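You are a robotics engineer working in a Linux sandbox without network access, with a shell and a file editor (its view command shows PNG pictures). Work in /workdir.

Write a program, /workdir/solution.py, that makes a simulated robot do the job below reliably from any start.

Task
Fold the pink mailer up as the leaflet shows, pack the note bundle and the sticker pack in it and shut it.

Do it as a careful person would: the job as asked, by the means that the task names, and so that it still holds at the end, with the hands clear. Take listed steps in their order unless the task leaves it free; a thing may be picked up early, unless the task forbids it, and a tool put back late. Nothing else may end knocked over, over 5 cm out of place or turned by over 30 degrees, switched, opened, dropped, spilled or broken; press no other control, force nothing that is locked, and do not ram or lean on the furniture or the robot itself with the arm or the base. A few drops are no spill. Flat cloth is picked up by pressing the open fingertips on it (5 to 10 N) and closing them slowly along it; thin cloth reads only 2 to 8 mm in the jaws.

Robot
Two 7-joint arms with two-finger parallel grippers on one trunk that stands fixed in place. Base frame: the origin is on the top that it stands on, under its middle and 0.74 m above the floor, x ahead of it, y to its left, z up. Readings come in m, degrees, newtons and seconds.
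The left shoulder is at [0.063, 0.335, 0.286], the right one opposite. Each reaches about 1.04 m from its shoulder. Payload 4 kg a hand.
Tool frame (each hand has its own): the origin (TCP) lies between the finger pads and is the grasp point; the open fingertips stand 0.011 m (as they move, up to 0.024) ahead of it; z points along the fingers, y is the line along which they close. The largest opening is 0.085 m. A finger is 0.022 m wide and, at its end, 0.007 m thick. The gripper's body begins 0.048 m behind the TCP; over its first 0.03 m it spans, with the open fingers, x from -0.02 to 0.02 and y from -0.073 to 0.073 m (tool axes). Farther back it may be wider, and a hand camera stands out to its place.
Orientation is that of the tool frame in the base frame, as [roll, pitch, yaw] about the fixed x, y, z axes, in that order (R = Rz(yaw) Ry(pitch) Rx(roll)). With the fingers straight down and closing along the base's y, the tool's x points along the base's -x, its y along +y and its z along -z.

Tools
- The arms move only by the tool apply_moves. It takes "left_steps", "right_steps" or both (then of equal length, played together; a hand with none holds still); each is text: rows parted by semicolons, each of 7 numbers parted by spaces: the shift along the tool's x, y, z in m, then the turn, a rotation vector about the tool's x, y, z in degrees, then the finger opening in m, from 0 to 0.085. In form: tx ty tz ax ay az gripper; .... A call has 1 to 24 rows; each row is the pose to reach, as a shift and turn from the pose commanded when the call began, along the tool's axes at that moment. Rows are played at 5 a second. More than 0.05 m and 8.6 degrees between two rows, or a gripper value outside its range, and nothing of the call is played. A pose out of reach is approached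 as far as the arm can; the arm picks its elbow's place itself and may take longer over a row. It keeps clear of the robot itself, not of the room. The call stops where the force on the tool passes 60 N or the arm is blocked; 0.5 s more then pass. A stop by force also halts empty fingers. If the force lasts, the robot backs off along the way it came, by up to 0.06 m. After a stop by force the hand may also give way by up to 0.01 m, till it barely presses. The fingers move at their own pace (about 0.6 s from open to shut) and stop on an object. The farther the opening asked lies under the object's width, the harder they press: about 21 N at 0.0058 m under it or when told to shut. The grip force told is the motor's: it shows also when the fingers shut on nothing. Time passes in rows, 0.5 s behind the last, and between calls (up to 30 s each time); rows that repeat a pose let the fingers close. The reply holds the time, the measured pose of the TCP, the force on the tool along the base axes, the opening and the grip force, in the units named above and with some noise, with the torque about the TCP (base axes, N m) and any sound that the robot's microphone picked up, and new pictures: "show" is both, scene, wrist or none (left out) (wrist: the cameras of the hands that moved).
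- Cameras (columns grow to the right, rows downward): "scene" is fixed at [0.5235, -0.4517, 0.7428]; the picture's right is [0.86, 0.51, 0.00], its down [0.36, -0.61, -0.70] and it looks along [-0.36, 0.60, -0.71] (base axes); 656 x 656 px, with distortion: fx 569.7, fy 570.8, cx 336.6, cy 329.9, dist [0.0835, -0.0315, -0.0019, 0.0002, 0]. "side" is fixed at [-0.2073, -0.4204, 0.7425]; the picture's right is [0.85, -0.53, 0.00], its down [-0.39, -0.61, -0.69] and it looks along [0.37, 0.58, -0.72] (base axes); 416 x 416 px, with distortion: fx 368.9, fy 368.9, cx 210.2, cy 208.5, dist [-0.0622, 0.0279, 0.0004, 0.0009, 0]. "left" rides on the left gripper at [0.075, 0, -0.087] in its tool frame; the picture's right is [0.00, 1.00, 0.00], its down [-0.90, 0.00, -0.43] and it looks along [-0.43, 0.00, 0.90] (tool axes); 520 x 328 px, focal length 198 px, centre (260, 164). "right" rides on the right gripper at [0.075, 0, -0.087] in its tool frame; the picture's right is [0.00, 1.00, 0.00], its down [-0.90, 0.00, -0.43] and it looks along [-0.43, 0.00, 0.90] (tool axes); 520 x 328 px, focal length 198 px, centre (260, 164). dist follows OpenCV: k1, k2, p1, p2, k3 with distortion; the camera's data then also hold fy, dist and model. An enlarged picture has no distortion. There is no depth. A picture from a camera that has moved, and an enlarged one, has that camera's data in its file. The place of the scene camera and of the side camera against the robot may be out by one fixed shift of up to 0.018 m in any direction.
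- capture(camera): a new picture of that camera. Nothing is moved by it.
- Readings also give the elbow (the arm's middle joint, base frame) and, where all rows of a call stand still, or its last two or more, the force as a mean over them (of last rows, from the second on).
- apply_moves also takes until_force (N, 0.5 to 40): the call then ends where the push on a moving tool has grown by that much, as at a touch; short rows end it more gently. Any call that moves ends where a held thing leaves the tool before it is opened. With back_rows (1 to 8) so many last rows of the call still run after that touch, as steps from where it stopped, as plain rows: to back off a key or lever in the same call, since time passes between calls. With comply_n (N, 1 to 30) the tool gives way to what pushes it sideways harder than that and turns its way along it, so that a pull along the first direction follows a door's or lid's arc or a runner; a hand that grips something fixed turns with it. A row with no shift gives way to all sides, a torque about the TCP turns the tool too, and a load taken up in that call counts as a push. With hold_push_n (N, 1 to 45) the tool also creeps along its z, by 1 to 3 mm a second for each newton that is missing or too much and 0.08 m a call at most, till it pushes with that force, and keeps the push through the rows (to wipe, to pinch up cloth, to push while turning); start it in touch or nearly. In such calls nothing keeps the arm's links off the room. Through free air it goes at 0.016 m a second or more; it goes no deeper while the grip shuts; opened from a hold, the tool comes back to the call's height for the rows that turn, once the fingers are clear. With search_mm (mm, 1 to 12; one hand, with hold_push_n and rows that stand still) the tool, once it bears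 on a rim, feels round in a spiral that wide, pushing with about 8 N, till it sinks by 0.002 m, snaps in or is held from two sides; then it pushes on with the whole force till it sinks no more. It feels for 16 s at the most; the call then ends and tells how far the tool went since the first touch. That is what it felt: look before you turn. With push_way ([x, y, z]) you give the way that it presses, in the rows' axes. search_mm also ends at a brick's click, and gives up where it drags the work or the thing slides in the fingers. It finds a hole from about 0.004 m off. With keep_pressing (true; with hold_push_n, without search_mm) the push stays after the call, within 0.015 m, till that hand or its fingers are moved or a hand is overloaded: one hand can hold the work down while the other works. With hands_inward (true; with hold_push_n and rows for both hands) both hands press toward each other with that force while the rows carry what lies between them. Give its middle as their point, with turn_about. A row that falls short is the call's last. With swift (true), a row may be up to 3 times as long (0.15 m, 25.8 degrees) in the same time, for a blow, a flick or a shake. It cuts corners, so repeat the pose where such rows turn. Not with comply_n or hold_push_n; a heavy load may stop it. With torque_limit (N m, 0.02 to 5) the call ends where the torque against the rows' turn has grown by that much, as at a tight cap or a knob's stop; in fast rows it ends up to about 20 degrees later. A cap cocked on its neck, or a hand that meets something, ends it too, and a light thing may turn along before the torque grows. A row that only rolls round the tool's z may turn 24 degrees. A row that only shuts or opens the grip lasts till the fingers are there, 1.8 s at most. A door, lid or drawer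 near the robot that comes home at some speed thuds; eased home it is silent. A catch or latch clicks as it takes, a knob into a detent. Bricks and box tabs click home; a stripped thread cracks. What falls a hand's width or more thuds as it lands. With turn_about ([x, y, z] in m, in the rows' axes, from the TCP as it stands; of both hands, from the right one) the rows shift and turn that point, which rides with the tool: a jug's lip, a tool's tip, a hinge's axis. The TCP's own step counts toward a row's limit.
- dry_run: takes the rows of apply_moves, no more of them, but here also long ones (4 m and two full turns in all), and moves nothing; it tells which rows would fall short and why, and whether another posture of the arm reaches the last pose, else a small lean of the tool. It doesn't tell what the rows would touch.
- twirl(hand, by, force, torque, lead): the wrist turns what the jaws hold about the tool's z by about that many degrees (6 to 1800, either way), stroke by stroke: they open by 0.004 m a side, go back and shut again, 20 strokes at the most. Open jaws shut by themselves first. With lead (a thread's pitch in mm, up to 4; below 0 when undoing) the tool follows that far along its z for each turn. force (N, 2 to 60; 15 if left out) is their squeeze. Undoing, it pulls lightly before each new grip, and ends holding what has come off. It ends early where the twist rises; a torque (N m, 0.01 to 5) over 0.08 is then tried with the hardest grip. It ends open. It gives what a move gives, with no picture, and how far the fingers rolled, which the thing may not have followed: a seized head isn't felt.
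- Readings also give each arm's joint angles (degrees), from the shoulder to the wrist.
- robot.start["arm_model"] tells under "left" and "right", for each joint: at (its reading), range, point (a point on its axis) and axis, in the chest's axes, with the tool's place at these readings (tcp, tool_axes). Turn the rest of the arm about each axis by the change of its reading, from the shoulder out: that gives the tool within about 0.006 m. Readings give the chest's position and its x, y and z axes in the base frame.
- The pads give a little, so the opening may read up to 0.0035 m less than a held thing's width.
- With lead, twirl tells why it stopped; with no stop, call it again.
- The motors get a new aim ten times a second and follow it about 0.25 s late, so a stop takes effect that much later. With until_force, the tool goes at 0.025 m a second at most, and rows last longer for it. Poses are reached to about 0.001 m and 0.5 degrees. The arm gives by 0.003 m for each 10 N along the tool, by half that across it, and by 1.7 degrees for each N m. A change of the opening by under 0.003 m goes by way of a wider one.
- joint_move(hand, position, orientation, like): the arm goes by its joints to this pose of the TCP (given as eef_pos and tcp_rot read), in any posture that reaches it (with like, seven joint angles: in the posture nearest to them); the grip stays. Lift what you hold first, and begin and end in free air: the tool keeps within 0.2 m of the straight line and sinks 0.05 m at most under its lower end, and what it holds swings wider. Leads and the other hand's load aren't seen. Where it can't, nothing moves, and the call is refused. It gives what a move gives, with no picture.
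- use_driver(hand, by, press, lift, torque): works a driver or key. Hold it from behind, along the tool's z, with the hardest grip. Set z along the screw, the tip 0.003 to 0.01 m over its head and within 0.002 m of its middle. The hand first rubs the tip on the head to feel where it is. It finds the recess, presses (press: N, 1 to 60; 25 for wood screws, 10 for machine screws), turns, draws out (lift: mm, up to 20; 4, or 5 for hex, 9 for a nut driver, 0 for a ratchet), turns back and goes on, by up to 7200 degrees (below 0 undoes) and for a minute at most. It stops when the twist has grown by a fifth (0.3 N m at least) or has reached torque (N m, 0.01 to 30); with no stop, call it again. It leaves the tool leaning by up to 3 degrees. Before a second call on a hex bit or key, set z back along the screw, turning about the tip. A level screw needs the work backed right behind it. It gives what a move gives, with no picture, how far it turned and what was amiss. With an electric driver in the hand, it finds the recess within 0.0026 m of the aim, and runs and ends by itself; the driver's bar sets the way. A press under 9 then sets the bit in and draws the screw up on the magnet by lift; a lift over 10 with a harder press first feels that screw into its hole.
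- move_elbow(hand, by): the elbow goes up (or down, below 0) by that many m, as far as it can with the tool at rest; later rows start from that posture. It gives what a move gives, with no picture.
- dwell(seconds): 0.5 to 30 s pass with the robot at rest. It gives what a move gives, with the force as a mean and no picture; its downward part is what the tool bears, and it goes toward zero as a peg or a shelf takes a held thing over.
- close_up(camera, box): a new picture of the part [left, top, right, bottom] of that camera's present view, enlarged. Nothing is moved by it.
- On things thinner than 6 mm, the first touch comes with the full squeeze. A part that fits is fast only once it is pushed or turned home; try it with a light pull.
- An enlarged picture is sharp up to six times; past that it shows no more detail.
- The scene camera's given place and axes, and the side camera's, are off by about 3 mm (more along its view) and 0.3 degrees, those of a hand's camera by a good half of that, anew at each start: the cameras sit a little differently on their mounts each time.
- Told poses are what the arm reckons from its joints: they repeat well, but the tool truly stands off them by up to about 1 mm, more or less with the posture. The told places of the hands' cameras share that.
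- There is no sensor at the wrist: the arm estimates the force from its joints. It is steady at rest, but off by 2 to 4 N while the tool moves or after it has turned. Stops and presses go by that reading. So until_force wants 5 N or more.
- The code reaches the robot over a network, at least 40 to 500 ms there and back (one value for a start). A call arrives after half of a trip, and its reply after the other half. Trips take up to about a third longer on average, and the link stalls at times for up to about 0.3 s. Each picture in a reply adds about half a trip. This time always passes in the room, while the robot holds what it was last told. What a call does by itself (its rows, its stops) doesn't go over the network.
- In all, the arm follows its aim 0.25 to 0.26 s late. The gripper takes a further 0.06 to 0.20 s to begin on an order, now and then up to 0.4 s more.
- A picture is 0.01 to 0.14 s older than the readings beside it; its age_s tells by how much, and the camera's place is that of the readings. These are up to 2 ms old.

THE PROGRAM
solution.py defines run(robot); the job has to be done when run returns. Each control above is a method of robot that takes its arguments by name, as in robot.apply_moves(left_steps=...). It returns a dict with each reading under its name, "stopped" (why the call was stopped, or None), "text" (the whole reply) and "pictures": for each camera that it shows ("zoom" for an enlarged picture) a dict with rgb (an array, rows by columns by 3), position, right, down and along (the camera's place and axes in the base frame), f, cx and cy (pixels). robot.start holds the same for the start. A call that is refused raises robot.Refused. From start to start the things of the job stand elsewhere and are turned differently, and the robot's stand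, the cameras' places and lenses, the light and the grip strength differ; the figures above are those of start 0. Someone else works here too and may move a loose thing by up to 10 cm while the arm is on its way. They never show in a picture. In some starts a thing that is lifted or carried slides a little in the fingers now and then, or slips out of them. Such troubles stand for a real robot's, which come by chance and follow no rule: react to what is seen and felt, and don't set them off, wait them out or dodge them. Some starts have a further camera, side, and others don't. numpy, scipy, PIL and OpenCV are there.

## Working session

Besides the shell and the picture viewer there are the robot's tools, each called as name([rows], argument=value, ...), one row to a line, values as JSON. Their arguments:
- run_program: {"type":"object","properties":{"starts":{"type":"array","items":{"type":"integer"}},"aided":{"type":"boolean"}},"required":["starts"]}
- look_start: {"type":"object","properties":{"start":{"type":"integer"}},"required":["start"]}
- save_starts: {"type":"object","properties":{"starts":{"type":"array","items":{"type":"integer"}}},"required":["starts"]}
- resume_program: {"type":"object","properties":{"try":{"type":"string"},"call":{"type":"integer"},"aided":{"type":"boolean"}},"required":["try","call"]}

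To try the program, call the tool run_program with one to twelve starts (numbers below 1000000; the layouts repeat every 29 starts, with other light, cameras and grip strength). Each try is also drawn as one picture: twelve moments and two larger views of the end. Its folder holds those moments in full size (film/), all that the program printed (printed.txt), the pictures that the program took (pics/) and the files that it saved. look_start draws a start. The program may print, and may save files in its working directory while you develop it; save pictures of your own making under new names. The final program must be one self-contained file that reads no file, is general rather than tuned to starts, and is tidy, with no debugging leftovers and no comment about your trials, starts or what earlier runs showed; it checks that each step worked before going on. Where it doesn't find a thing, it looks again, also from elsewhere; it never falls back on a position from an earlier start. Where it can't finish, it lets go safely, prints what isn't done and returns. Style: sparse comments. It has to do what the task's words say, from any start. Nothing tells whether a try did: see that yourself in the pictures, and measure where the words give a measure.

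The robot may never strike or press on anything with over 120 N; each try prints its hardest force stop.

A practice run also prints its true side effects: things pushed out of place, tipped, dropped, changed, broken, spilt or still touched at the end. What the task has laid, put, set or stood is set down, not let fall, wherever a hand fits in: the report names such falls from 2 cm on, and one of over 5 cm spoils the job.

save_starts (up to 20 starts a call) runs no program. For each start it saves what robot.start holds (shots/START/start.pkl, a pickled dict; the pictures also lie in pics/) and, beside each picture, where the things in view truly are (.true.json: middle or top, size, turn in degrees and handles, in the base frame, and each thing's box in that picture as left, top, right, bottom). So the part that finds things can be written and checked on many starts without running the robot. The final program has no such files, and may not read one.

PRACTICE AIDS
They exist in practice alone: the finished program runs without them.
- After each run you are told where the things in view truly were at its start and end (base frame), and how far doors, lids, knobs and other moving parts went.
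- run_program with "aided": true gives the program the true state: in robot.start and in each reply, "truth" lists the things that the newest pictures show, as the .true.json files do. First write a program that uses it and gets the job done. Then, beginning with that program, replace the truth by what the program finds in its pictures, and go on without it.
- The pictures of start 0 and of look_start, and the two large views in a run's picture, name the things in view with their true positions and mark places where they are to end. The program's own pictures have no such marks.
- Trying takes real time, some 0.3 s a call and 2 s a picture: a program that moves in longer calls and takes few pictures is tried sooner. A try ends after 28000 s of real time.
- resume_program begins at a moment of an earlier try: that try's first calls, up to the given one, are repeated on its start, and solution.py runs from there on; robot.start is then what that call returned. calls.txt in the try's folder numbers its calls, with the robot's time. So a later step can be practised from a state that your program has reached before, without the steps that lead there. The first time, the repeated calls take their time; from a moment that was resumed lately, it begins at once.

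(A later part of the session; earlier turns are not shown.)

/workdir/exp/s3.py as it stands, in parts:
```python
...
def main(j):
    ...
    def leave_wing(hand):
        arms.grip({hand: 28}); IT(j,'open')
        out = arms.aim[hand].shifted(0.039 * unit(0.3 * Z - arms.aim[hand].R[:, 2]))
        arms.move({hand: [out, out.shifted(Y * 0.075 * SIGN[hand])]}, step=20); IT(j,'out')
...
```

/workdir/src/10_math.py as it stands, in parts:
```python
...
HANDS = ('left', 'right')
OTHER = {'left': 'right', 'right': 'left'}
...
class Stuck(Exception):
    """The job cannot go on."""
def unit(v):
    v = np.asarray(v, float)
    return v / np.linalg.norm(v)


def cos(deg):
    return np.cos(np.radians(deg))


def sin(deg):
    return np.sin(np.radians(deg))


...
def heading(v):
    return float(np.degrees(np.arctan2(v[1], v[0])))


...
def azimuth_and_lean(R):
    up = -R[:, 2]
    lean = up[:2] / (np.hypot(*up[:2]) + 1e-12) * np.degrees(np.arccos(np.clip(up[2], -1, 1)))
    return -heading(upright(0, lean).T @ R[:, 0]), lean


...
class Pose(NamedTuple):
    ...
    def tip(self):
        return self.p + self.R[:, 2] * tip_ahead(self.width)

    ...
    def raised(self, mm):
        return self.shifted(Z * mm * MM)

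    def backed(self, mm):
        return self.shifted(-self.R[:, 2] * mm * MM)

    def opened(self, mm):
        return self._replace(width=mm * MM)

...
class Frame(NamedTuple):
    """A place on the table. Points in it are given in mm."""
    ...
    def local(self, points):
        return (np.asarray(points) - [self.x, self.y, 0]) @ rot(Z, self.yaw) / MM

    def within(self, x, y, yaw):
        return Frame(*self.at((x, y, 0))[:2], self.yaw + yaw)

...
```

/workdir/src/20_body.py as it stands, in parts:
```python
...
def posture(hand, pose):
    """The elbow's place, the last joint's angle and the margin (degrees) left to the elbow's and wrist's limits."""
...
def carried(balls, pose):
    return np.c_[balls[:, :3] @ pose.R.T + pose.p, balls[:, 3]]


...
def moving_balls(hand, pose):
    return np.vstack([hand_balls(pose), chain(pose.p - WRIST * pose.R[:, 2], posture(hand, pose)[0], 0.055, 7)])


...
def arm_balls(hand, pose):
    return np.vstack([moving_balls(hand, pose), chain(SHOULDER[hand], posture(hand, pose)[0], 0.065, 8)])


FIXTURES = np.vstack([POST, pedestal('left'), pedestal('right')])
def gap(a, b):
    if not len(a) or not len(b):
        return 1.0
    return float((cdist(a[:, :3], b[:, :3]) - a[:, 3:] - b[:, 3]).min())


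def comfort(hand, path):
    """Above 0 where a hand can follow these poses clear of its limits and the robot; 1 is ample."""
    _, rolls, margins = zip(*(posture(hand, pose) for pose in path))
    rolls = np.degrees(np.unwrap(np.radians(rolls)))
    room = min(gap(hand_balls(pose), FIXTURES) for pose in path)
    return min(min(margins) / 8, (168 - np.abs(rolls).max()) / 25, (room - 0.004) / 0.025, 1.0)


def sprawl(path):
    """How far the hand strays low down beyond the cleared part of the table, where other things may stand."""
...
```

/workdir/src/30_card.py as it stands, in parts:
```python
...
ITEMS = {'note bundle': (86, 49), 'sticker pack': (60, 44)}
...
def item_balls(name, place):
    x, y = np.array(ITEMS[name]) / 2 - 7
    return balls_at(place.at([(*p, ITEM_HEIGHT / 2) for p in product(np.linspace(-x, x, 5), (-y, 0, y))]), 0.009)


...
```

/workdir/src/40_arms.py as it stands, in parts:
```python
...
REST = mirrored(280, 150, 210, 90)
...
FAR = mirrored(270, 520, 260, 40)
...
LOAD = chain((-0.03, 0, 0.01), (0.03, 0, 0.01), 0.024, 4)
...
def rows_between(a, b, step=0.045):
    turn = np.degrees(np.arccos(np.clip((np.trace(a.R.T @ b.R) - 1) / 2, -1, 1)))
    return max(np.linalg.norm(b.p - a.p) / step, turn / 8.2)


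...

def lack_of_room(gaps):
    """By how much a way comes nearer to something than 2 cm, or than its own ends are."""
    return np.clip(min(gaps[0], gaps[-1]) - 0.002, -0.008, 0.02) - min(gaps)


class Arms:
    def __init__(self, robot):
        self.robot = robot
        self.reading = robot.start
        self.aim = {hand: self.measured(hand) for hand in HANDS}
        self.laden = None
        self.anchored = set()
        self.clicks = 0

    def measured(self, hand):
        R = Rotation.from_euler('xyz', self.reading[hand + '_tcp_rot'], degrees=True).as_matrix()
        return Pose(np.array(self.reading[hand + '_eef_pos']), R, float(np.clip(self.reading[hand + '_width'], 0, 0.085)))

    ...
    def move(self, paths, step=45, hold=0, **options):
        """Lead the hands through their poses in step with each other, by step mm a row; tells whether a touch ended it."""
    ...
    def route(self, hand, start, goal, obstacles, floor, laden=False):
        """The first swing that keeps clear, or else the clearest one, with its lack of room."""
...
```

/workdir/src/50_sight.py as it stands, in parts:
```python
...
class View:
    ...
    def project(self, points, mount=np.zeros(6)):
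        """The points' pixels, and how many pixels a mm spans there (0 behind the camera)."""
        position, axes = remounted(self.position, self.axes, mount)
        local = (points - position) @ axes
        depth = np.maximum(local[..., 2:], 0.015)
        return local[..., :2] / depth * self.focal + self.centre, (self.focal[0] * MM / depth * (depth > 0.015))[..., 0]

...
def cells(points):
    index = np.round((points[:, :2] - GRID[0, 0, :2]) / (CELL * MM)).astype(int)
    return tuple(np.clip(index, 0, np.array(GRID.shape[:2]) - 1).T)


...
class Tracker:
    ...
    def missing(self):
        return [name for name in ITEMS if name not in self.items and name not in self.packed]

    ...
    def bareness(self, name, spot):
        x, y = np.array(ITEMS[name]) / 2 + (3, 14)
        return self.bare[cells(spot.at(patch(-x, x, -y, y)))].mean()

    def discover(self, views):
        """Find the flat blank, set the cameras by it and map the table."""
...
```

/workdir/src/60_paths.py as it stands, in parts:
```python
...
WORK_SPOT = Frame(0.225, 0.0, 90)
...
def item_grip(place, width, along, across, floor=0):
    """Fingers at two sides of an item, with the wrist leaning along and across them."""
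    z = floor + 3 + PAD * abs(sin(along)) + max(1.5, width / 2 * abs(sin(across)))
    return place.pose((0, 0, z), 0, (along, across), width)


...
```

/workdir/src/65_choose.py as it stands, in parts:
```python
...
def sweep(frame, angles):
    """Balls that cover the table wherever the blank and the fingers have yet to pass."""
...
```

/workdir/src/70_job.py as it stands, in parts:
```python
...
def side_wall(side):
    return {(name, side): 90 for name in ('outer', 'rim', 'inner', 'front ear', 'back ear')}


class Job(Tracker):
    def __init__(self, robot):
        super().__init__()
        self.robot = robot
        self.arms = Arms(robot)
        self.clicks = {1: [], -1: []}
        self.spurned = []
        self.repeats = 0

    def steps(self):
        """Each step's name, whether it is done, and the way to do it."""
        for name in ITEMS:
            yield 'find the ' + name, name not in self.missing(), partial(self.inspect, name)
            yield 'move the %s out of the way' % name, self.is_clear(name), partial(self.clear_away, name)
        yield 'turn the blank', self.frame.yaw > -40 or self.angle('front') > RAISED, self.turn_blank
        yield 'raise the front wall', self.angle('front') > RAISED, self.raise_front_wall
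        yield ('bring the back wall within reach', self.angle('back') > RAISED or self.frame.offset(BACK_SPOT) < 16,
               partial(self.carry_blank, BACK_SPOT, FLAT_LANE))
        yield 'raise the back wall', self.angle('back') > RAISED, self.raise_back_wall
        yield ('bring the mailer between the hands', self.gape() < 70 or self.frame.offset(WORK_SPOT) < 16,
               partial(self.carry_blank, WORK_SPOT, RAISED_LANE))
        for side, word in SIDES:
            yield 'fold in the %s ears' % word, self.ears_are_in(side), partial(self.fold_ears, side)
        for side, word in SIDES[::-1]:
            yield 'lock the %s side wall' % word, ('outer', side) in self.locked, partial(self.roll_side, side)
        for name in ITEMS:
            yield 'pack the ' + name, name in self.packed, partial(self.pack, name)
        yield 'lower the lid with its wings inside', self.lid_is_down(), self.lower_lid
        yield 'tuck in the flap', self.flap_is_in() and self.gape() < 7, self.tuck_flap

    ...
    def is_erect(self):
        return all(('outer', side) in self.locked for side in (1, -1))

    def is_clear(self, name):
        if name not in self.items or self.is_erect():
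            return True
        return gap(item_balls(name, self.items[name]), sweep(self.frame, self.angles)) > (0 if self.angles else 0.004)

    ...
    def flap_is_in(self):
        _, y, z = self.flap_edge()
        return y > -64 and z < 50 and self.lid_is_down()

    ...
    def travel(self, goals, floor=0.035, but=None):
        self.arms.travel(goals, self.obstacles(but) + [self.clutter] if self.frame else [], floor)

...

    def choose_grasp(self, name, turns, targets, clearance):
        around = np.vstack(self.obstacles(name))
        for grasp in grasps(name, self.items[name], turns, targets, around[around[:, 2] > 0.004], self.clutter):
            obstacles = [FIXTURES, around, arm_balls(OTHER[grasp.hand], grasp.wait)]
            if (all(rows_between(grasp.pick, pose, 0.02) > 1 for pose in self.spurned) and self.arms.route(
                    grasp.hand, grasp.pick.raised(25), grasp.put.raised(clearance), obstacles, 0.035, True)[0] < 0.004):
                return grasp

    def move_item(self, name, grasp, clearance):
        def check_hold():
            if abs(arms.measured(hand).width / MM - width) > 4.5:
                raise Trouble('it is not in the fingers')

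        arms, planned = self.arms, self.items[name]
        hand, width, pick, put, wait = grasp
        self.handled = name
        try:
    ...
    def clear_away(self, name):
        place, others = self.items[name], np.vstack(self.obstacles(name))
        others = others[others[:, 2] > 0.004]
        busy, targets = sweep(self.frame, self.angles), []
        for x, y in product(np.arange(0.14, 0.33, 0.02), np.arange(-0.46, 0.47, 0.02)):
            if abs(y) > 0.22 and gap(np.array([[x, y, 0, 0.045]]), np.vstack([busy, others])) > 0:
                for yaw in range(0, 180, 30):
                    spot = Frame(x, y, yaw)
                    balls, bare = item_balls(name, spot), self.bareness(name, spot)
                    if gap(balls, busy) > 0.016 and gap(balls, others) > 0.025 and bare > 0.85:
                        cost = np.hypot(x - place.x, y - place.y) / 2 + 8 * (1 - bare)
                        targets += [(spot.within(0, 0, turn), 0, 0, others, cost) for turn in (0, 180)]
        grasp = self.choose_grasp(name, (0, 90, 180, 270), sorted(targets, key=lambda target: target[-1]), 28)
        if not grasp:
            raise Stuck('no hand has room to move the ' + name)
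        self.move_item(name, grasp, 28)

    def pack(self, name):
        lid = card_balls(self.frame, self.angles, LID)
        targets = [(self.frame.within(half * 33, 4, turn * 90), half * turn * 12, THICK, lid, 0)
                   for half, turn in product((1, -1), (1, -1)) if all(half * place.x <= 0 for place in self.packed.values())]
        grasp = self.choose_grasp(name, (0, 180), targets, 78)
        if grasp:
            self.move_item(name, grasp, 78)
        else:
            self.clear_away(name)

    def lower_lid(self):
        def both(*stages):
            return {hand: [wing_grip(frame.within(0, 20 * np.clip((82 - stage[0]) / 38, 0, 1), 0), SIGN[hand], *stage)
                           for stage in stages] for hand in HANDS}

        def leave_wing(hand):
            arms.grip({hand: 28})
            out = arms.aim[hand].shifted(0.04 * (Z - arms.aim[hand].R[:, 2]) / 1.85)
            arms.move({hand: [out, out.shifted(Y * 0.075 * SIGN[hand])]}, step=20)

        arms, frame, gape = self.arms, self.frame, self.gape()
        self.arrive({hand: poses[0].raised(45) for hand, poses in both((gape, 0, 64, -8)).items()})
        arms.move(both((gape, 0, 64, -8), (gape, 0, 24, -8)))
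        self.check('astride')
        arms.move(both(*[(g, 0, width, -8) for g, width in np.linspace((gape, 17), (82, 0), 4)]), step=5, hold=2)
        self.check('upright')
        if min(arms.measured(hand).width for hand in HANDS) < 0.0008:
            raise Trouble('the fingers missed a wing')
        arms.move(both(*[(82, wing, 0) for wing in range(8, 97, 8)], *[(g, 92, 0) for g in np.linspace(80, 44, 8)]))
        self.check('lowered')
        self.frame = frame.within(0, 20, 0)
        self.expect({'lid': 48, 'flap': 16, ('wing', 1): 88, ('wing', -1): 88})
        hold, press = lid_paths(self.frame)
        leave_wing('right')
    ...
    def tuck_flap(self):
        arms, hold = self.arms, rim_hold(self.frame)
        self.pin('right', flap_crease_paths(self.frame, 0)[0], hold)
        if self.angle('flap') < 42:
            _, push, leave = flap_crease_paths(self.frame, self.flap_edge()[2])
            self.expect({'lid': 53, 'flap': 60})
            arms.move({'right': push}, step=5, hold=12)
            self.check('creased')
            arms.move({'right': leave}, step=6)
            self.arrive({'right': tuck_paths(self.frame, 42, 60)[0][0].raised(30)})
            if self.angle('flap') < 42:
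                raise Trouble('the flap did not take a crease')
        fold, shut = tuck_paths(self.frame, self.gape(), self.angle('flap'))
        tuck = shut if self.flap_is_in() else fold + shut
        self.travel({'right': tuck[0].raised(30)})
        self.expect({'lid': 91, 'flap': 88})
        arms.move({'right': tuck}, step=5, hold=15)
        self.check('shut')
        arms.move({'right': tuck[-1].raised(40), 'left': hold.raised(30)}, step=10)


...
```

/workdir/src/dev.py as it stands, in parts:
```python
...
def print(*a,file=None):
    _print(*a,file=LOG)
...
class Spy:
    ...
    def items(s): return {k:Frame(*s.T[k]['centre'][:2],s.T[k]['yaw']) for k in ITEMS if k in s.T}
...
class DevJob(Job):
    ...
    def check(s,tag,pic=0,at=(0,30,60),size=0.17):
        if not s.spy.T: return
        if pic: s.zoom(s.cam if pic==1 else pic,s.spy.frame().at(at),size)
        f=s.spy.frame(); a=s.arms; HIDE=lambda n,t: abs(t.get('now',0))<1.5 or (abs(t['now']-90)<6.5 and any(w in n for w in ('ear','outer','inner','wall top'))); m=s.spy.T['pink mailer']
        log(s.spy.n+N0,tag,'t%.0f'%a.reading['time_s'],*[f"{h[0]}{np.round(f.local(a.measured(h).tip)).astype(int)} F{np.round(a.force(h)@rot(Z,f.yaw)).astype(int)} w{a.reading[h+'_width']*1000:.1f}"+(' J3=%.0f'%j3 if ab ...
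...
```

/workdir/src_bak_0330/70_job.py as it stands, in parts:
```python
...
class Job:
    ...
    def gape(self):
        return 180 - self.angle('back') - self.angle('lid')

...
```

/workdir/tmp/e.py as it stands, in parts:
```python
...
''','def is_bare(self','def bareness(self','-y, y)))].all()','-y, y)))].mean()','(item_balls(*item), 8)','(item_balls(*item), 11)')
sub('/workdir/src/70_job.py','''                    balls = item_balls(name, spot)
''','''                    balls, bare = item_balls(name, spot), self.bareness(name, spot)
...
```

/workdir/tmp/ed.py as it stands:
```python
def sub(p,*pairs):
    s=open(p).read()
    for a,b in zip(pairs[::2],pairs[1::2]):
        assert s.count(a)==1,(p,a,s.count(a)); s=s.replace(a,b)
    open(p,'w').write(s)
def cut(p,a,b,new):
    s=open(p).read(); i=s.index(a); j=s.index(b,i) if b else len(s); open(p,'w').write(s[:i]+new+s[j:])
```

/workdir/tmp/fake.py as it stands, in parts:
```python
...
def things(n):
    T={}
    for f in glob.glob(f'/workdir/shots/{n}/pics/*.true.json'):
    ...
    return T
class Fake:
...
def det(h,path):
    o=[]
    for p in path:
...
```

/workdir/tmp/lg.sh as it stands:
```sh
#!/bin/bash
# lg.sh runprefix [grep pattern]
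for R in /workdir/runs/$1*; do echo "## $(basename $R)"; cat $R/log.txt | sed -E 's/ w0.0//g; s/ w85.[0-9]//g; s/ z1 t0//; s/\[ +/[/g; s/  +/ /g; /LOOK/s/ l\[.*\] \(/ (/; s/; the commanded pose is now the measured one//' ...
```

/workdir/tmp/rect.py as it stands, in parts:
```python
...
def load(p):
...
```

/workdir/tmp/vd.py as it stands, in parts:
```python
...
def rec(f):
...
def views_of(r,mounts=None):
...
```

```bash
cd /workdir && python3 - <<'E'
import sys; sys.path.insert(0,'tmp')
from ed import *
cut('src/70_job.py',"        arms.move(both((gape, 0, 64, -8), (gape, 0, 24, -8)))","        self.check('upright')",
"""        # Bowing the hands rights the lid gently; shutting the fingers on it aslant would jerk the items under the flap.
        loose = 2 + 24 * abs(sin(gape - 82))
        bow = [(gape, 0, loose, -8), (74, 0, loose, 9 - gape / 2), (79, 0, loose, -7)]
        arms.move(both((gape, 0, 64, -8), (gape, 0, 24, -8)))
        self.check('astride')
        arms.move(both(*np.linspace(*bow[:2], 8), *np.linspace(*bow[1:], 8), (79, 0, 0, -7)), step=8, hold=2)
""")
sub('src/70_job.py',"0.04 * (Z - arms.aim[hand].R[:, 2]) / 1.85","0.039 * unit(0.3 * Z - arms.aim[hand].R[:, 2])")
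E
cat tmp/ed.py; sed -n '/def lower_lid/,/def tuck_flap/p' src/70_job.py | sed -n 10,26p; for r in runs/0{66,67,69,77}*; do grep SEE $r/log.txt | tail -1 | grep -o '\*lid=[0-9]*([0-9]*)'; done | sort | uniq -c | tr '\n' ' '; cd tmp; python3 - <<'E'
exec(open('/workdir/tmp/fake.py').read())
L=[things(n)['leaflet'] for n in range(29) if 'leaflet' in things(n)]
print(L[0]['size'],sorted((round(t['centre'][0],3),round(t['centre'][1],2),round(t['yaw'])) for t in L))
E
```

```text
def sub(p,*pairs):
    s=open(p).read()
    for a,b in zip(pairs[::2],pairs[1::2]):
        assert s.count(a)==1,(p,a,s.count(a)); s=s.replace(a,b)
    open(p,'w').write(s)
def cut(p,a,b,new):
    s=open(p).read(); i=s.index(a); j=s.index(b,i) if b else len(s); open(p,'w').write(s[:i]+new+s[j:])

        arms, frame, gape = self.arms, self.frame, self.gape()
        self.arrive({hand: poses[0].raised(45) for hand, poses in both((gape, 0, 64, -8)).items()})
        # Bowing the hands rights the lid gently; shutting the fingers on it aslant would jerk the items under the flap.
        loose = 2 + 24 * abs(sin(gape - 82))
        bow = [(gape, 0, loose, -8), (74, 0, loose, 9 - gape / 2), (79, 0, loose, -7)]
        arms.move(both((gape, 0, 64, -8), (gape, 0, 24, -8)))
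        self.check('astride')
        arms.move(both(*np.linspace(*bow[:2], 8), *np.linspace(*bow[1:], 8), (79, 0, 0, -7)), step=8, hold=2)
        self.check('upright')
        if min(arms.measured(hand).width for hand in HANDS) < 0.0008:
            raise Trouble('the fingers missed a wing')
        arms.move(both(*[(82, wing, 0) for wing in range(8, 97, 8)], *[(g, 92, 0) for g in np.linspace(80, 44, 8)]))
        self.check('lowered')
        self.frame = frame.within(0, 20, 0)
        self.expect({'lid': 48, 'flap': 16, ('wing', 1): 88, ('wing', -1): 88})
        hold, press = lid_paths(self.frame)
      1 *lid=101(90)       1 *lid=102(92)       1 *lid=103(91)       1 *lid=106(89)       1 *lid=106(91)       1 *lid=107(90)       1 *lid=107(92)       1 *lid=108(92)       1 *lid=83(82)       1 *lid=83(90)       1 *lid=85(89)       7 *lid=85(90)       1 *lid=85(91)       1 *lid=85(92)       1 *lid=86(89)       1 *lid=86(90)       1 *lid=86(95)       1 *lid=91(91)       1 *lid=92(90)       1 *lid=93(95)       1 *lid=94(95) [0.42, 0.193, 0.265] [(0.504, -0.17, -92), (0.506, -0.06, -85), (0.507, 0.08, -84), (0.515, -0.1, -90), (0.52, -0.1, -91)]
```

```bash
cd /workdir && for r in runs/0{66,67,69,77}*; do echo $(basename $r | sed 's/_start/:/') $(grep ' shut ' $r/log.txt | tail -1 | sed -E 's/\[ +/[/g; s/  +/ /g' | grep -oE 'r\[[^]]*\] F\[[^]]*\] w[0-9.]*|(back|lid|flap)=[0-9]*') '->' $(grep ' end ' $r/log.txt | grep -oE '(back|lid|flap|front)=[0-9]*'); done | sed -E 's/(b)ack=|(l)id=|(fl)ap=|(fr)ont=/\1\2\3\4/g'
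```

```text
066:75 r[-23 -63 51] F[0 1 2] w56.4 l90 fl89 ->
066:78 r[-23 -63 52] F[-2 0 0] w56.6 l89 fl90 ->
066:79 r[-22 -62 52] F[-2 2 0] w56.1 l90 fl90 ->
066:80 r[-22 -63 52] F[1 -2 1] w56.8 l90 fl90 ->
066:81 r[-24 -61 52] F[-2 3 1] w55.5 l90 fl89 ->
066:90 r[-24 -65 52] F[-1 -4 6] w56.1 l92 fl86 ->
067:82 r[-22 -63 52] F[-1 0 2] w56.4 l89 fl90 -> l89
067:83 r[-24 -61 52] F[-1 -2 1] w56.4 l90 fl90 -> l90
067:84 r[-23 -63 52] F[-3 -4 1] w56.4 l90 fl90 -> l90
067:85 r[-23 -63 52] F[0 3 1] w56.4 l92 fl88 ->
067:86 r[-23 -65 52] F[-2 3 -3] w55.9 l90 fl90 ->
067:87 r[-25 -65 52] F[1 1 2] w56.2 l92 fl88 -> l92
069:85 r[-22 -63 53] F[1 3 1] w56.8 l89 fl90 ->
069:88 r[-25 -63 53] F[2 1 5] w56.3 l90 fl89 -> l90
069:89 r[-23 -63 51] F[1 1 1] w56.0 l92 fl88 ->
069:91 r[-25 -63 51] F[0 -1 0] w55.9 l90 fl89 -> l90
069:92 r[-23 -65 52] F[1 0 5] w56.0 l90 fl89 -> l90
069:93 ->
069:94 r[-25 -61 52] F[0 1 -1] w56.3 l95 fl84 ->
077:100 r[-23 -65 52] F[0 0 0] w56.2 l91 fl89 -> l91
077:101 r[-25 -62 51] F[-1 -2 -1] w56.0 l90 fl89 -> l90 fl89
077:103 r[-25 -53 60] F[1 16 23] w58.8 l82 fl95 -> l82 fl95
077:88 r[-25 -61 52] F[0 -1 4] w56.1 l95 fl84 -> l95
077:93 ->
077:95 r[-25 -64 53] F[3 2 0] w56.3 l91 fl88 ->
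077:96 r[-25 -63 52] F[0 1 2] w56.4 l95 fl84 -> l95
077:97 r[-22 -64 52] F[4 0 0] w56.0 l91 fl88 ->
077:98 r[-25 -62 52] F[1 0 0] w55.5 l91 fl88 -> l91 fl88
077:99 r[-22 -64 52] F[1 -2 3] w56.8 l90 fl89 -> l90
```

```bash
cd /workdir && python3 - <<'E'
import sys; sys.path.insert(0,'tmp')
from ed import *
sub('src/70_job.py',"self.flap_is_in() and self.gape() < 7,","self.pressed_home and self.flap_is_in() and self.gape() < 9,",
"        self.repeats = 0\n\n","        self.repeats = 0\n        self.pressed_home = False\n\n",
"        self.check('shut')\n","        self.check('shut')\n        self.pressed_home = np.linalg.norm(arms.measured('right').p - tuck[-1].p) < 0.005\n")
E
cd tmp; cat > t13.py <<'E'
exec(open('/workdir/tmp/vd.py').read())
run='077_start93'
R=[rec(f) for f in sorted(glob.glob(f'/workdir/runs/{run}/look*.pkl'))]; n=6
j=Job(Fake(n)); j.check=lambda *a:0; j.arms._right_elbow=lambda h:0; j.travel(REST,0.2); V=views_of(R[0])+views_of(R[1]); j.discover(V)
im=np.dstack([j.bare*255]*3).astype(np.uint8)
for r,c in zip(*cells(sweep(j.frame,{}))): cv2.circle(im,(int(c),int(r)),1,(255,160,255),-1)
for r,c in zip(*cells(j.clutter)): cv2.circle(im,(int(c),int(r)),1,(0,160,255),-1)
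for k in j.items:
    for r,c in zip(*cells(item_balls(k,j.items[k]))): cv2.circle(im,(int(c),int(r)),3,(0,0,255),-1)
print(j.items,R[-1]['titems'])
j.items={k:Frame(*v) for k,v in R[-1]['titems'].items()}
for k in j.items:
    print(k,gap(item_balls(k,j.items[k]),sweep(j.frame,{})))
    for r,c in zip(*cells(item_balls(k,j.items[k]))): cv2.circle(im,(int(c),int(r)),2,(255,0,0),-1)
pickle.dump((j.frame,j.items,j.bare,j.clutter),open(f'disc93.pkl','wb'))
g0=grasps
def grasps(name,place,turns,targets,*a):
    print(len(targets),sorted({(round(t[0].x,2),round(t[0].y,2),round(t[-1],1)) for t in targets})[:30])
    for g in g0(name,place,turns,targets,*a): print(g.hand,g.put.tip); yield g
try: j.clear_away('sticker pack')
except Stuck as e: print(e)
sc=R[1]['pics']['scene']['rgb'][:,:,::-1]
cv2.imwrite('m.png',np.hstack([cv2.resize(im[::-1,::-1],(800,440)),cv2.resize(sc,(440,440))]))
E
python3 t13.py
```

```text
{'note bundle': Frame(x=np.float64(0.19838670795664712), y=np.float64(-0.24410913602858608), yaw=np.float64(0.7284948791336262)), 'sticker pack': Frame(x=np.float64(0.15090708369341493), y=np.float64(0.3452246143606974), yaw=np.float64(3.3727297621159744))} {'note bundle': (0.22, -0.28, 0.0), 'sticker pack': (0.155, 0.344, 3.0)}
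note bundle 0.020785981207881474
sticker pack -0.002240703676688471
490 [(np.float64(0.14), np.float64(-0.42), np.float64(1.2)), (np.float64(0.14), np.float64(-0.42), np.float64(1.4)), (np.float64(0.14), np.float64(-0.42), np.float64(1.5)), (np.float64(0.14), np.float64(-0.4), np.float64(0.4)), (np.float64(0.14), np.float64(-0.4), np.float64(0.5)), (np.float64(0.14), np.float64(-0.38), np.float64(0.4)), (np.float64(0.14), np.float64(-0.38), np.float64(0.5)), (np.float64(0.14), np.float64(-0.36), np.float64(0.4)), (np.float64(0.14), np.float64(-0.36), np.float64(0.5)), (np.float64(0.14), np.float64(-0.36), np.float64(0.7)), (np.float64(0.14), np.float64(-0.36), np.float64(0.8)), (np.float64(0.14), np.float64(-0.34), np.float64(0.8)), (np.float64(0.14), np.float64(-0.34), np.float64(1.0)), (np.float64(0.14), np.float64(0.38), np.float64(0.0)), (np.float64(0.14), np.float64(0.38), np.float64(0.3)), (np.float64(0.14), np.float64(0.4), np.float64(0.0)), (np.float64(0.14), np.float64(0.4), np.float64(0.4)), (np.float64(0.16), np.float64(-0.42), np.float64(1.4)), (np.float64(0.16), np.float64(-0.4), np.float64(0.4)), (np.float64(0.16), np.float64(-0.4), np.float64(0.5)), (np.float64(0.16), np.float64(-0.38), np.float64(0.4)), (np.float64(0.16), np.float64(-0.36), np.float64(0.4)), (np.float64(0.16), np.float64(0.4), np.float64(0.0)), (np.float64(0.16), np.float64(0.4), np.float64(0.4)), (np.float64(0.18), np.float64(-0.42), np.float64(1.5)), (np.float64(0.18), np.float64(-0.4), np.float64(0.4)), (np.float64(0.18), np.float64(-0.4), np.float64(0.5)), (np.float64(0.18), np.float64(-0.38), np.float64(0.4)), (np.float64(0.18), np.float64(-0.36), np.float64(0.4)), (np.float64(0.18), np.float64(0.4), np.float64(0.0))]
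right [0.32 0.4  0.01]Traceback (most recent call last):
  File "/workdir/tmp/t13.py", line 20, in <module>
    try: j.clear_away('sticker pack')
         ~~~~~~~~~~~~^^^^^^^^^^^^^^^^
  File "/workdir/src/70_job.py", line 356, in clear_away
    self.move_item(name, grasp, 28)
    ~~~~~~~~~~~~~~^^^^^^^^^^^^^^^^^
  File "/workdir/src/70_job.py", line 310, in move_item
    self.arrive({hand: pick.opened(80).backed(50), OTHER[hand]: wait})
    ~~~~~~~~~~~^^^^^^^^^^^^^^^^^^^^^^^^^^^^^^^^^^^^^^^^^^^^^^^^^^^^^^^
  File "/workdir/src/70_job.py", line 146, in arrive
    self.confirm()
    ~~~~~~~~~~~~^^
  File "/workdir/src/70_job.py", line 139, in confirm
    self.track(self.views(), glimpse=True)
               ~~~~~~~~~~^^
  File "/workdir/src/70_job.py", line 111, in views
    return [View(camera, self.robot.capture(camera=camera)['pictures'][camera], body, mount)
                         ^^^^^^^^^^^^^^^^^^
AttributeError: 'Fake' object has no attribute 'capture'
```

View /workdir/tmp/m.png

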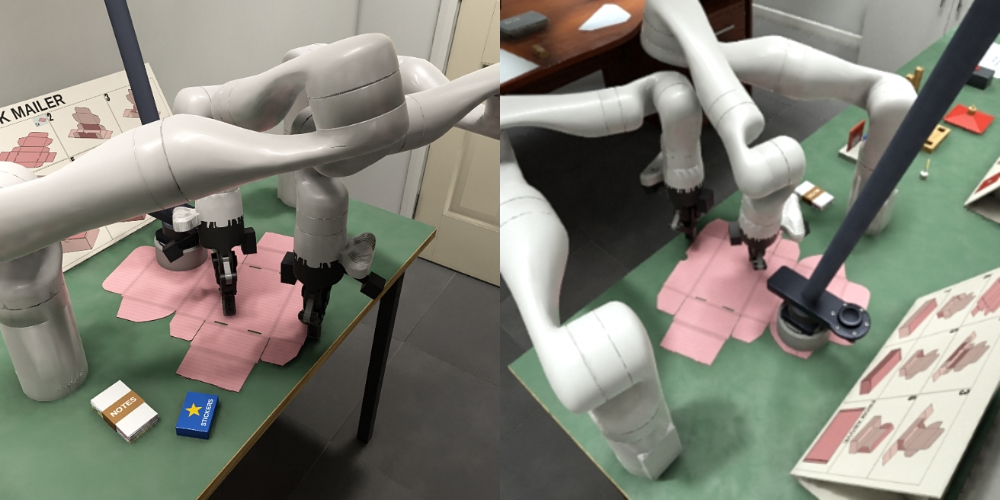

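```bash
cd /workdir/tmp; cat > t14.py <<'E'
exec(open('/workdir/tmp/vd.py').read())
frame,items,bare,clutter=pickle.load(open('disc93.pkl','rb')); name='sticker pack'; q=Frame(0.151,0.345,3.4)
W={h:arm_balls(OTHER[h],FAR[OTHER[h]]) for h in HANDS}; o=[]
for hand,al,turn,ac in product(HANDS,(0,12,-12,21,-21,30,-30,38,-38),(0,90,180,270),(0,-5,5,-9,9)):
    w=ITEMS[name][turn%180==0]; p=item_grip(q.within(0,0,turn),w,al,ac); op=p.opened(w+24); c=comfort(hand,[op,op.backed(50)]); g=gap(arm_balls(hand,p),W[hand])/0.03
    o.append((round(min(c,g)-3*sprawl([op])-abs(ac)/25-abs(al)/100,2),hand,al,turn,ac,round(c,2),round(g,2),round(3*sprawl([op]),2),det(hand,[op,op.backed(50)])))
for h in HANDS:
  for r in [r for r in sorted(o)[::-1] if r[1]==h][:5]: print(*r)
j=Job(Fake(6)); j.check=lambda *a:0; j.arms._right_elbow=lambda h:0; j.travel(REST,0.2); j.bare=bare; j.frame=frame; j.clutter=clutter; j.items={**items,name:q}
r0=j.arms.route
def rt(*a): 
    r=r0(*a); print('route',a[0],a[2].tip,r[0]); return r
j.arms.route=rt; j.move_item=lambda *a:print('ok')
try: j.clear_away(name)
except Stuck as e: print(e)
s=pickle.load(open('/workdir/shots/0/start.pkl','rb')); print(s['arm_model']['left']['range'],s['arm_model']['left']['point'][:2])
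print([np.round(pickle.load(open(f'/workdir/shots/{n}/start.pkl','rb'))['arm_model']['left']['point'][0],3) for n in (1,6,7)])
E
python3 t14.py
```

```text
0.53 left 38 0 0 1.0 17.67 0.09 bend<135 flex 38..51 roll<0 room 33
0.35 left 38 0 -5 1.0 17.67 0.07 bend<135 flex 39..51 roll<7 room 32
0.31 left 38 0 5 1.0 17.67 0.11 bend<135 flex 39..51 roll<7 room 33
0.21 left 38 0 -9 1.0 17.61 0.05 bend<135 flex 39..52 roll<13 room 32
0.13 left 38 0 9 1.0 17.67 0.13 bend<134 flex 40..52 roll<13 room 33
0.3 right 30 0 -9 1.0 3.15 0.04 bend<43 flex 74..80 roll<54 room 30
-0.04 right 21 0 -5 0.44 2.48 0.06 bend<42 flex 73..79 roll<62 room 15
-0.16 right 21 0 -9 0.45 2.53 0.04 bend<50 flex 65..70 roll<58 room 15
-0.31 right 30 0 -5 0.25 2.42 0.06 bend<33 flex 82..89 roll<60 room 31
-0.41 right 38 0 -9 0.38 3.39 0.05 bend<33 flex 83..90 roll<54 room 32
route right [0.32 0.4  0.04] 0.005384847615853797
route right [0.2  0.4  0.04] 0.00773605682046466
route left [0.18 0.4  0.04] 0.004777890484516156
route right [ 0.32 -0.24  0.03] 0.01092771543169778
route right [0.32 0.4  0.04] 0.005040207399758634
route left [ 0.32 -0.32  0.04] 0.004724419880664188
no hand has room to move the sticker pack
[[-175.0, 175.0], [-126.0, 126.0], [-175.0, 175.0], [2.0, 145.0], [-175.0, 175.0], [-117.0, 117.0], [-175.0, 175.0]] [[0.06, 0.33, -0.1283], [0.0626, 0.3347, 0.0]]
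[array([ 0.06,  0.33, -0.13]), array([ 0.06,  0.33, -0.13]), array([ 0.06,  0.33, -0.13])]
```

```bash
cd /workdir && python3 - <<'E'
import sys; sys.path.insert(0,'tmp')
from ed import *
cut('src/70_job.py',"    def choose_grasp","    def move_item",'''    def choose_grasp(self, name, turns, targets, clearance):
        """The best grasp with an ample way to its target, else the best with a passable one, else None."""
        around, passable = np.vstack(self.obstacles(name)), None
        for grasp in grasps(name, self.items[name], turns, targets, around[around[:, 2] > 0.004], self.clutter):
            if all(rows_between(grasp.pick, pose, 0.02) > 1 for pose in self.spurned):
                obstacles = [FIXTURES, around, arm_balls(OTHER[grasp.hand], grasp.wait), self.clutter]
                lack, _ = self.arms.route(grasp.hand, grasp.pick.raised(25), grasp.put.raised(clearance), obstacles, 0.035, True)
                if lack < 0.004:
                    return grasp
                if lack < 0.007:
                    passable = passable or grasp
        return passable

''')
sub('src/70_job.py',"""        if not grasp:
            raise Stuck('no hand has room to move the ' + name)
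        self.move_item(name, grasp, 28)
""","""        if grasp:
            self.move_item(name, grasp, 28)
        elif self.is_erect():
            raise Stuck('no hand has room to move the ' + name)
        else:
            self.left_lying.add(name)
""","if name not in self.items or self.is_erect():","if name not in self.items.keys() - self.left_lying or self.is_erect():",
"        self.spurned = []\n","        self.spurned = []\n        self.left_lying = set()\n")
E
cd tmp; ls disc*.pkl | tr '\n' ' '; cat runs.txt | tr '\n' ' '
```

```text
disc0.pkl disc10.pkl disc11.pkl disc12.pkl disc13.pkl disc14.pkl disc15.pkl disc16.pkl disc17.pkl disc18.pkl disc19.pkl disc20.pkl disc21.pkl disc22.pkl disc23.pkl disc24.pkl disc25.pkl disc26.pkl disc27.pkl disc28.pkl disc3.pkl disc8.pkl disc9.pkl disc93.pkl 058_start68 058_start71 061_start66 061_start67 061_start70 061_start72 061_start73 062_start69 062_start74 062_start76 062_start77 066_start75 066_start78 066_start79 066_start80 066_start81 066_start90 067_start82 067_start83 067_start84 067_start85 067_start86 067_start87 
```

```bash
cd /workdir/tmp; cat > t15.py <<'E'
exec(open('/workdir/tmp/vd.py').read())
for run in ('069_start88','069_start89','069_start91','069_start92','077_start93','069_start94'):
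    R=[rec(f) for f in sorted(glob.glob(f'/workdir/runs/{run}/look*.pkl'))[:2]]; n=int(run.split('t')[-1])%29
    j=Job(Fake(n)); V=views_of(R[0])+views_of(R[1]); j.discover(V); print(n,len(j.clutter),j.missing(),end=' ')
    pickle.dump((j.frame,j.items,j.bare,j.clutter),open(f'disc{n}.pkl','wb'))
E
python3 t15.py
cat > t16.py <<'E'
# Monte Carlo of parking + packing plans
exec(open('/workdir/tmp/vd.py').read())
ERECT={'front':90,'back':90,'lid':-31,'flap':20,**side_wall(1),**side_wall(-1)}
part=int(sys.argv[1]); rng=np.random.default_rng(part)
for n in range(part,29,2):
    frame,items,bare,clutter=pickle.load(open(f'disc{n}.pkl','rb')); print(n,end=' ')
    for trial,sd in enumerate((4,4,4,40,40)):
        j=Job(Fake(n)); j.check=lambda *a:0; j.arms._right_elbow=lambda h:0; j.travel(REST,0.2); j.bare=bare; j.frame=frame; j.clutter=clutter; j.items=dict(items)
        for k in items:
            for _ in range(200):
                q=items[k].within(*rng.normal(0,(sd,sd,sd/2)))
                if sd<10 or j.bareness(k,q)>0.8 and gap(item_balls(k,q),np.vstack(j.obstacles(k)+[FIXTURES]))>0: j.items[k]=q; break
        def mv(name,g,c):
            j.travel({g.hand:g.pick.opened(80).backed(50),OTHER[g.hand]:g.wait}); j.arms.move({g.hand:g.pick.opened(g.width-14).raised(25)}); j.arms.laden=g.hand
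            j.travel({g.hand:g.put.opened(g.width-14).raised(c)},but=name); j.arms.laden=None
            p=Frame(*g.put.tip[:2],heading(g.put.R[:,0])+90*(g.width!=ITEMS[name][1])); print(name[0].upper() if c>50 else name[0],end='')
            j.items[name]=p; j.arms.move({g.hand:g.put.opened(g.width+7).backed(c+10)}); j.travel(REST,0.08)
            if c>50: j.packed[name]=Frame(*j.frame.local((*p[:2],0))[:2],0); del j.items[name]
        j.move_item=mv
        try:
            for k in items:
                if not j.is_clear(k): j.clear_away(k)
            j.frame=WORK_SPOT; j.angles=dict(ERECT); j.locked=set(ERECT)
            for k in items:
                for _ in range(4):
                    if k in j.items: j.pack(k)
                if k in j.items: print(' NEVER',np.round(j.items[k],3),end='')
        except (Stuck,Trouble) as e: print(' !!',k[0],e,np.round(j.items[k],3),end='')
        print('?'*len(j.left_lying),end=' ')
    print(flush=True)
E
export OMP_NUM_THREADS=1 OPENBLAS_NUM_THREADS=1; time (timeout 560 python3 t16.py 0 > a0.txt 2>&1 & timeout 560 python3 t16.py 1 > a1.txt 2>&1; wait); cat a0.txt a1.txt
```

```text
1 133 [] 2 67 [] 4 35 [] 5 69 [] 6 40 [] 7 40 [] 
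Still running in the background as job /tmp/bash_jobs.1000/edf2ab8cc71d (pid 14757).
```

```bash
cd /workdir; for s in 98 99 101 100; do W=290 tmp/lg.sh 077_start$s . | grep -B4 -A12 'force on the tool passed\|passed 60' | grep -E 'pinned|stopped|lift|While' | cut -c1-260; echo; done; W=200 tmp/lg.sh 077_start9[567] . | grep -A8 'raise the back' | grep -E 'pinned|lift'; cat tmp/a0.txt tmp/a1.txt
```

```text
93 pinned t210 l[0 291 13] F[2 -1 1] r[-2 -12 5] F[1 -6 28] J3=-24 (196 69 -15.0) front=88 fe-=-10 fe+=-10
 >> 95 ['stopped in row 8 (right hand): the force on the tool passed its limit at 60 N (the readings are from after the stop)']
While trying to raise the back wall: a move was stopped: stopped in row 8 (right hand): the force on the tool passed its limit at 60 N (the readings are from after the stop).
107 pinned t233 l[-1 291 14] F[2 -2 0] r[-2 -12 5] F[0 -8 30] J3=-25 (195 67 -15.1) front=88 fe-=-10 fe+=-10
109 lift t238 l[0 270 37] F[0 19 15] r[-1 -12 4] F[1 -10 37] J3=-25 (194 66 -15.3) front=88 fe-=-10 fe+=-10 flap=45

63 pinned t128 l[1 292 13] F[-1 0 2] r[0 -13 4] F[5 -3 28] J3=-25 (193 69 -15.0) front=88 fe-=-11 fe+=-11
 >> 65 ['stopped in row 8 (right hand): the force on the tool passed its limit at 60 N (the readings are from after the stop)']
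While trying to raise the back wall: a move was stopped: stopped in row 8 (right hand): the force on the tool passed its limit at 60 N (the readings are from after the stop).
78 pinned t149 l[-1 292 13] F[-3 0 2] r[-2 -11 4] F[3 -2 28] J3=-27 (192 67 -15.2) front=88 fe-=-11 fe+=-11
80 lift t154 l[-1 270 36] F[-2 18 16] r[-2 -11 4] F[3 -3 35] J3=-27 (192 66 -15.4) front=88 fe-=-11 fe+=-11 flap=44

87 pinned t194 l[-2 290 13] F[-2 0 -2] r[-2 -14 5] F[3 -5 25] J3=-28 (195 70 -15.2) front=88 fe-=-11 fe+=-11
 >> 89 ['stopped in row 8 (right hand): the force on the tool passed its limit at 60 N (the readings are from after the stop)']
While trying to raise the back wall: a move was stopped: stopped in row 8 (right hand): the force on the tool passed its limit at 60 N (the readings are from after the stop).
102 pinned t214 l[0 290 13] F[-2 0 0] r[-1 -13 5] F[3 -7 25] J3=-27 (195 65 -15.2) front=88 fe-=-11 fe+=-11
104 lift t219 l[0 269 38] F[-4 21 15] r[-2 -12 5] F[4 -11 36] J3=-27 (194 64 -15.6) front=88 fe-=-11 fe+=-11 flap=46

199 pinned t483 l[48 -6 3] F[9 -1 27] r[-117 -23 71] F[0 -1 0] (222 1 89.3) back=91 front=87 fe-=71
 >> 205 ['stopped in row 8 (left hand): the force on the tool passed its limit at 60 N (the readings are from after the stop)']
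While trying to lock the left side wall: a move was stopped: stopped in row 8 (left hand): the force on the tool passed its limit at 60 N (the readings are from after the stop).
216 pinned t516 l[49 -3 3] F[10 1 30] r[-117 -23 70] F[2 -1 0] (223 5 88.2) back=91 front=86
222 lift t537 l[48 -4 3] F[11 2 38] r[-187 0 48] F[-12 3 20] (223 6 87.8) back=91 front=87 i-=59
 >> 229 ['stopped in row 19 (right hand): the held thing left the tool']
 >> 232 ['stopped in row 3 (right hand): the held thing left the tool']

110 pinned t269 l[1 290 12] F[1 -3 -1] r[-1 -13 5] F[3 -5 27] J3=-28 (196 70 -15.1) front=87 fe-=-7 fe+=-7
112 lift t275 l[1 270 37] F[-1 19 15] r[-1 -11 5] F[4 -8 38] J3=-28 (195 67 -15.6) front=87 fe-=-7 fe+=-7 flap=46
68 pinned t159 l[0 291 13] F[-2 -1 0] r[-3 -14 4] F[2 -5 25] (197 70 -14.9) front=87
70 lift t165 l[0 269 38] F[-4 21 17] r[-2 -14 4] F[4 -9 38] (196 68 -15.3) front=86 flap=46
67 pinned t158 l[0 293 13] F[3 -3 4] r[-2 -11 5] F[1 -3 24] J3=-24 (195 70 -15.4) front=88 fe-=-9 fe+=-9
69 lift t164 l[0 269 38] F[0 15 19] r[-3 -11 4] F[2 -5 37] J3=-23 (195 69 -15.5) front=88 fe-=-9 fe+=-9 flap=46
0 sSN sSN sSN snSN sSN 
2 nsNS nsNS nsNS sNS nNS 
4 sNS sNS sNS sNS sNS 
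6 nN !! s no hand has room to move the sticker pack [0.14 0.35 5.35]? nN !! s no hand has room to move the sticker pack [0.15 0.34 4.62]? nsNS NS nNS 
8 nsNS nsNS nsNS nsNS nsNS 
10 sNS sNS sNS sNS sNS 
12 sNS sNS sNS nsNS sNS 
14 nsNS nsNS nsNS sNS nsNS 
16 nNS nNS nNS nNS nNS 
18 nsNS nsNS nsNS nsNS nsNS 
20 sSN sSN sSN sSN snSN 
1 sNS sNS sNS nsNS sNS 
3 snSN snSN snSN nSN snSN 
5 sNS sNS nsNS nsNS sNS 
7 nNS nNS nNS nsNS nsNS 
9 sNS sNS sNS NS sNS 
11 nNS nNS nNS nNS nNS 
13 nNS nNS nNS nsNS nNS 
15 sNS sNS sNS sNS sNS 
17 sNS sNS sNS nsNS sNS 
19 NS NS NS nsNS nNS 
21 sSN sSN sSN sSN SN 
23 snSN snSN snSN SN snSN 
25 snSN snSN snSN sSN sSN 
27 sSN sSN sSN sSN sSN 
```

```bash
cd /workdir/tmp; tail -5 a0.txt; cat > t17.py <<'E'
exec(open('/workdir/tmp/vd.py').read())
frame,items,bare,clutter=pickle.load(open('disc93.pkl','rb')); name='sticker pack'; q=Frame(0.145,0.345,4.6)
j=Job(Fake(6)); j.check=lambda *a:0; j.arms._right_elbow=lambda h:0; j.travel(REST,0.2); j.bare=bare; j.frame=frame; j.clutter=clutter; j.items={**items,name:q}
r0=j.arms.route
def rt(hand,a,b,obs,*k): 
    r=r0(hand,a,b,obs,*k); G=[gap(np.vstack([moving_balls(hand,p),carried(LOAD,p)]),FIXTURES) for p in [a]+r[1]]
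    print('route',hand,np.round(azimuth_and_lean(a.R)[0]),azimuth_and_lean(a.R)[1].round(),b.tip,'%.4f'%r[0],'fix',(np.array(G[:4]+[min(G),G[-1]])*1e3).round(),'margin %.0f'%min(posture(hand,p)[2] for p in r[1])); return r
j.arms.route=rt; j.move_item=lambda *a:print('ok')
j.clear_away(name)
ERECT={'front':90,'back':90,'lid':-31,'flap':20,**side_wall(1),**side_wall(-1)}
j.frame=WORK_SPOT; j.angles=dict(ERECT); j.locked=set(ERECT); j.clear_away=lambda n:print('fail'); del j.items['note bundle']
for x in (33,-33): j.packed={'note bundle':Frame(x,4,0)}; j.pack(name)
R=rec('/workdir/runs/077_start93/look008.pkl'); V=views_of(R); o=[]
for v in V:
    if v.camera=='right': continue
    im=R['pics'][v.camera]['rgb'][:,:,::-1].copy()
    ring=np.array([[0.06+r*cos(a),0.33+r*sin(a),z] for r,z in ((0.062,0),(0.046,0),(0.046,0.1)) for a in range(0,360,15)])
    px,_=v.project(ring); c=px[:24].mean(0); k=3
    out=cv2.warpAffine(im,np.c_[np.eye(2)*k,250-k*c],(500,500),flags=cv2.INTER_CUBIC)
    for p in px: cv2.circle(out,tuple(np.round((p-c)*k+250).astype(int).tolist()),2,(0,0,255),-1)
    o.append(out)
cv2.imwrite('m.png',np.hstack(o))
E
python3 t17.py
```

```text
12 sNS sNS sNS nsNS sNS 
14 nsNS nsNS nsNS sNS nsNS 
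16 nNS nNS nNS nNS nNS 
18 nsNS nsNS nsNS nsNS nsNS 
20 sSN sSN sSN sSN snSN 
route right 5.0 [31. -7.] [0.32 0.4  0.04] 0.0112 fix [-19.  -5.  11.  27. -19. 130.] margin 18
route right 5.0 [21. -3.] [0.2  0.4  0.04] 0.0135 fix [-21. -14.  -6.   4. -21.  34.] margin 17
route left 5.0 [30.  2.] [0.18 0.4  0.04] 0.0106 fix [-19.   7.  36. -19.  36.] margin 5
route right 5.0 [12.  1.] [ 0.32 -0.24  0.03] 0.0167 fix [-25.  -9.  23.  63. -25. 163.] margin 19
route left -175.0 [30.  2.] [ 0.32 -0.32  0.04] 0.0109 fix [-19. -16.  -1.  17. -19. 164.] margin 3
route right 5.0 [31. -7.] [ 0.22 -0.03  0.09] 0.0112 fix [-19. -13.  21.  58. -19. 101.] margin 16
route right 5.0 [21. -3.] [ 0.22 -0.03  0.09] 0.0135 fix [-21.  10.  48.  87. -21.  97.] margin 18
route left 5.0 [30.  2.] [ 0.22 -0.03  0.09] 0.0106 fix [-19. -14.  19.  56. -19. 101.] margin 3
route right 5.0 [12.  1.] [ 0.22 -0.03  0.09] 0.0167 fix [-25.   6.  43.  82. -25.  94.] margin 15
route left -175.0 [30.  2.] [ 0.22 -0.03  0.09] 0.0112 fix [-19. -17. -10.  -1. -19. 101.] margin 3
fail
route right 5.0 [31. -7.] [0.22 0.03 0.09] 0.0112 fix [-19. -13.  22.  60. -19. 101.] margin 16
route right 5.0 [21. -3.] [0.22 0.03 0.09] 0.0135 fix [-21.  11.  49.  89. -21.  97.] margin 20
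route left 5.0 [30.  2.] [0.22 0.03 0.09] 0.0106 fix [-19. -14.  20.  58. -19. 101.] margin 3
route right 5.0 [12.  1.] [0.22 0.03 0.09] 0.0167 fix [-25.   6.  44.  83. -25.  94.] margin 20
route left -175.0 [30.  2.] [0.22 0.03 0.09] 0.0106 fix [-19.  -8.   4.  17. -19. 101.] margin 3
fail
```

View /workdir/tmp/m.png

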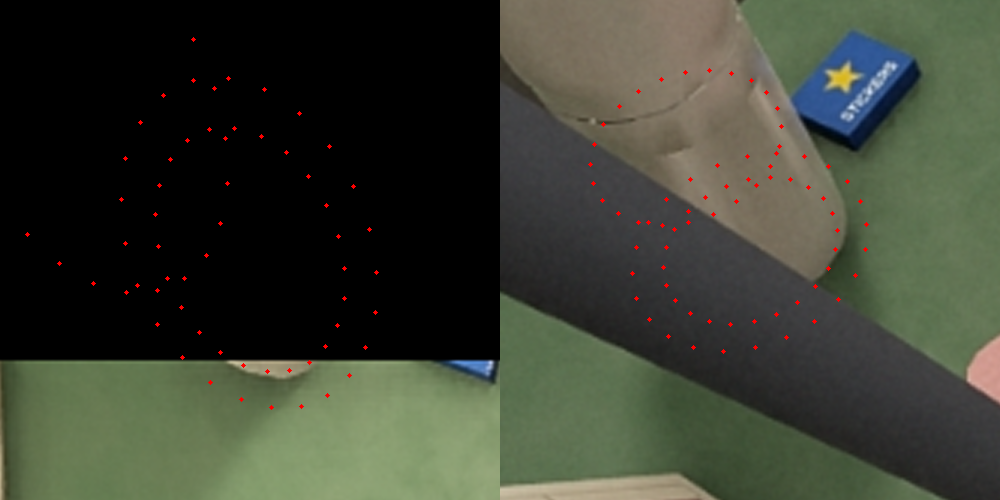

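```bash
cd /workdir && python3 - <<'E'
import sys; sys.path.insert(0,'tmp')
from ed import *
cut('src/40_arms.py',"def lack_of_room","class Arms",'''def lack_of_room(gaps):
    """By how much a way comes nearer to something than 2 cm, or than its own ends are."""
    nearing = np.array(gaps)[gaps < np.maximum.accumulate(gaps) - 0.002]
    return np.clip(min(gaps[0], gaps[-1]) - 0.002, -0.008, 0.02) - nearing.min(initial=gaps[-1])


''')
E
cd tmp; python3 t17.py | cut -c1-100; sed -i 's/for n in range(part,29,2):/for n in map(int,sys.argv[2:]):/' t16.py; export OMP_NUM_THREADS=1 OPENBLAS_NUM_THREADS=1; (timeout 500 python3 t16.py 0 6 6 22 24 > a0.txt 2>&1 & timeout 500 python3 t16.py 1 6 26 28 > a1.txt 2>&1; wait); cat a0.txt a1.txt
```

```text
route right 5.0 [31. -7.] [0.32 0.4  0.04] 0.0000 fix [-19.  -5.  11.  27. -19. 130.] margin 18
ok
route right 5.0 [31. -7.] [ 0.22 -0.03  0.09] 0.0000 fix [-19. -20. -20.  -8. -20. 101.] margin 12
ok
route right 5.0 [31. -7.] [0.22 0.03 0.09] 0.0000 fix [-19. -20. -17.  21. -20. 101.] margin 13
ok
6 nsNS nsNS nsNS sNS sNS 
6 nsNS nsNS nsNS nsNS NS 
22 sSN sSN sSN sSN sSN 
24 sSN sSN sSN sSN sSN 
6 nsNS nsNS nsNS nNS nsNS 
26 nSN nSN nSN SN nSN 
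28 sSN sSN sSN sSN sSN 
```

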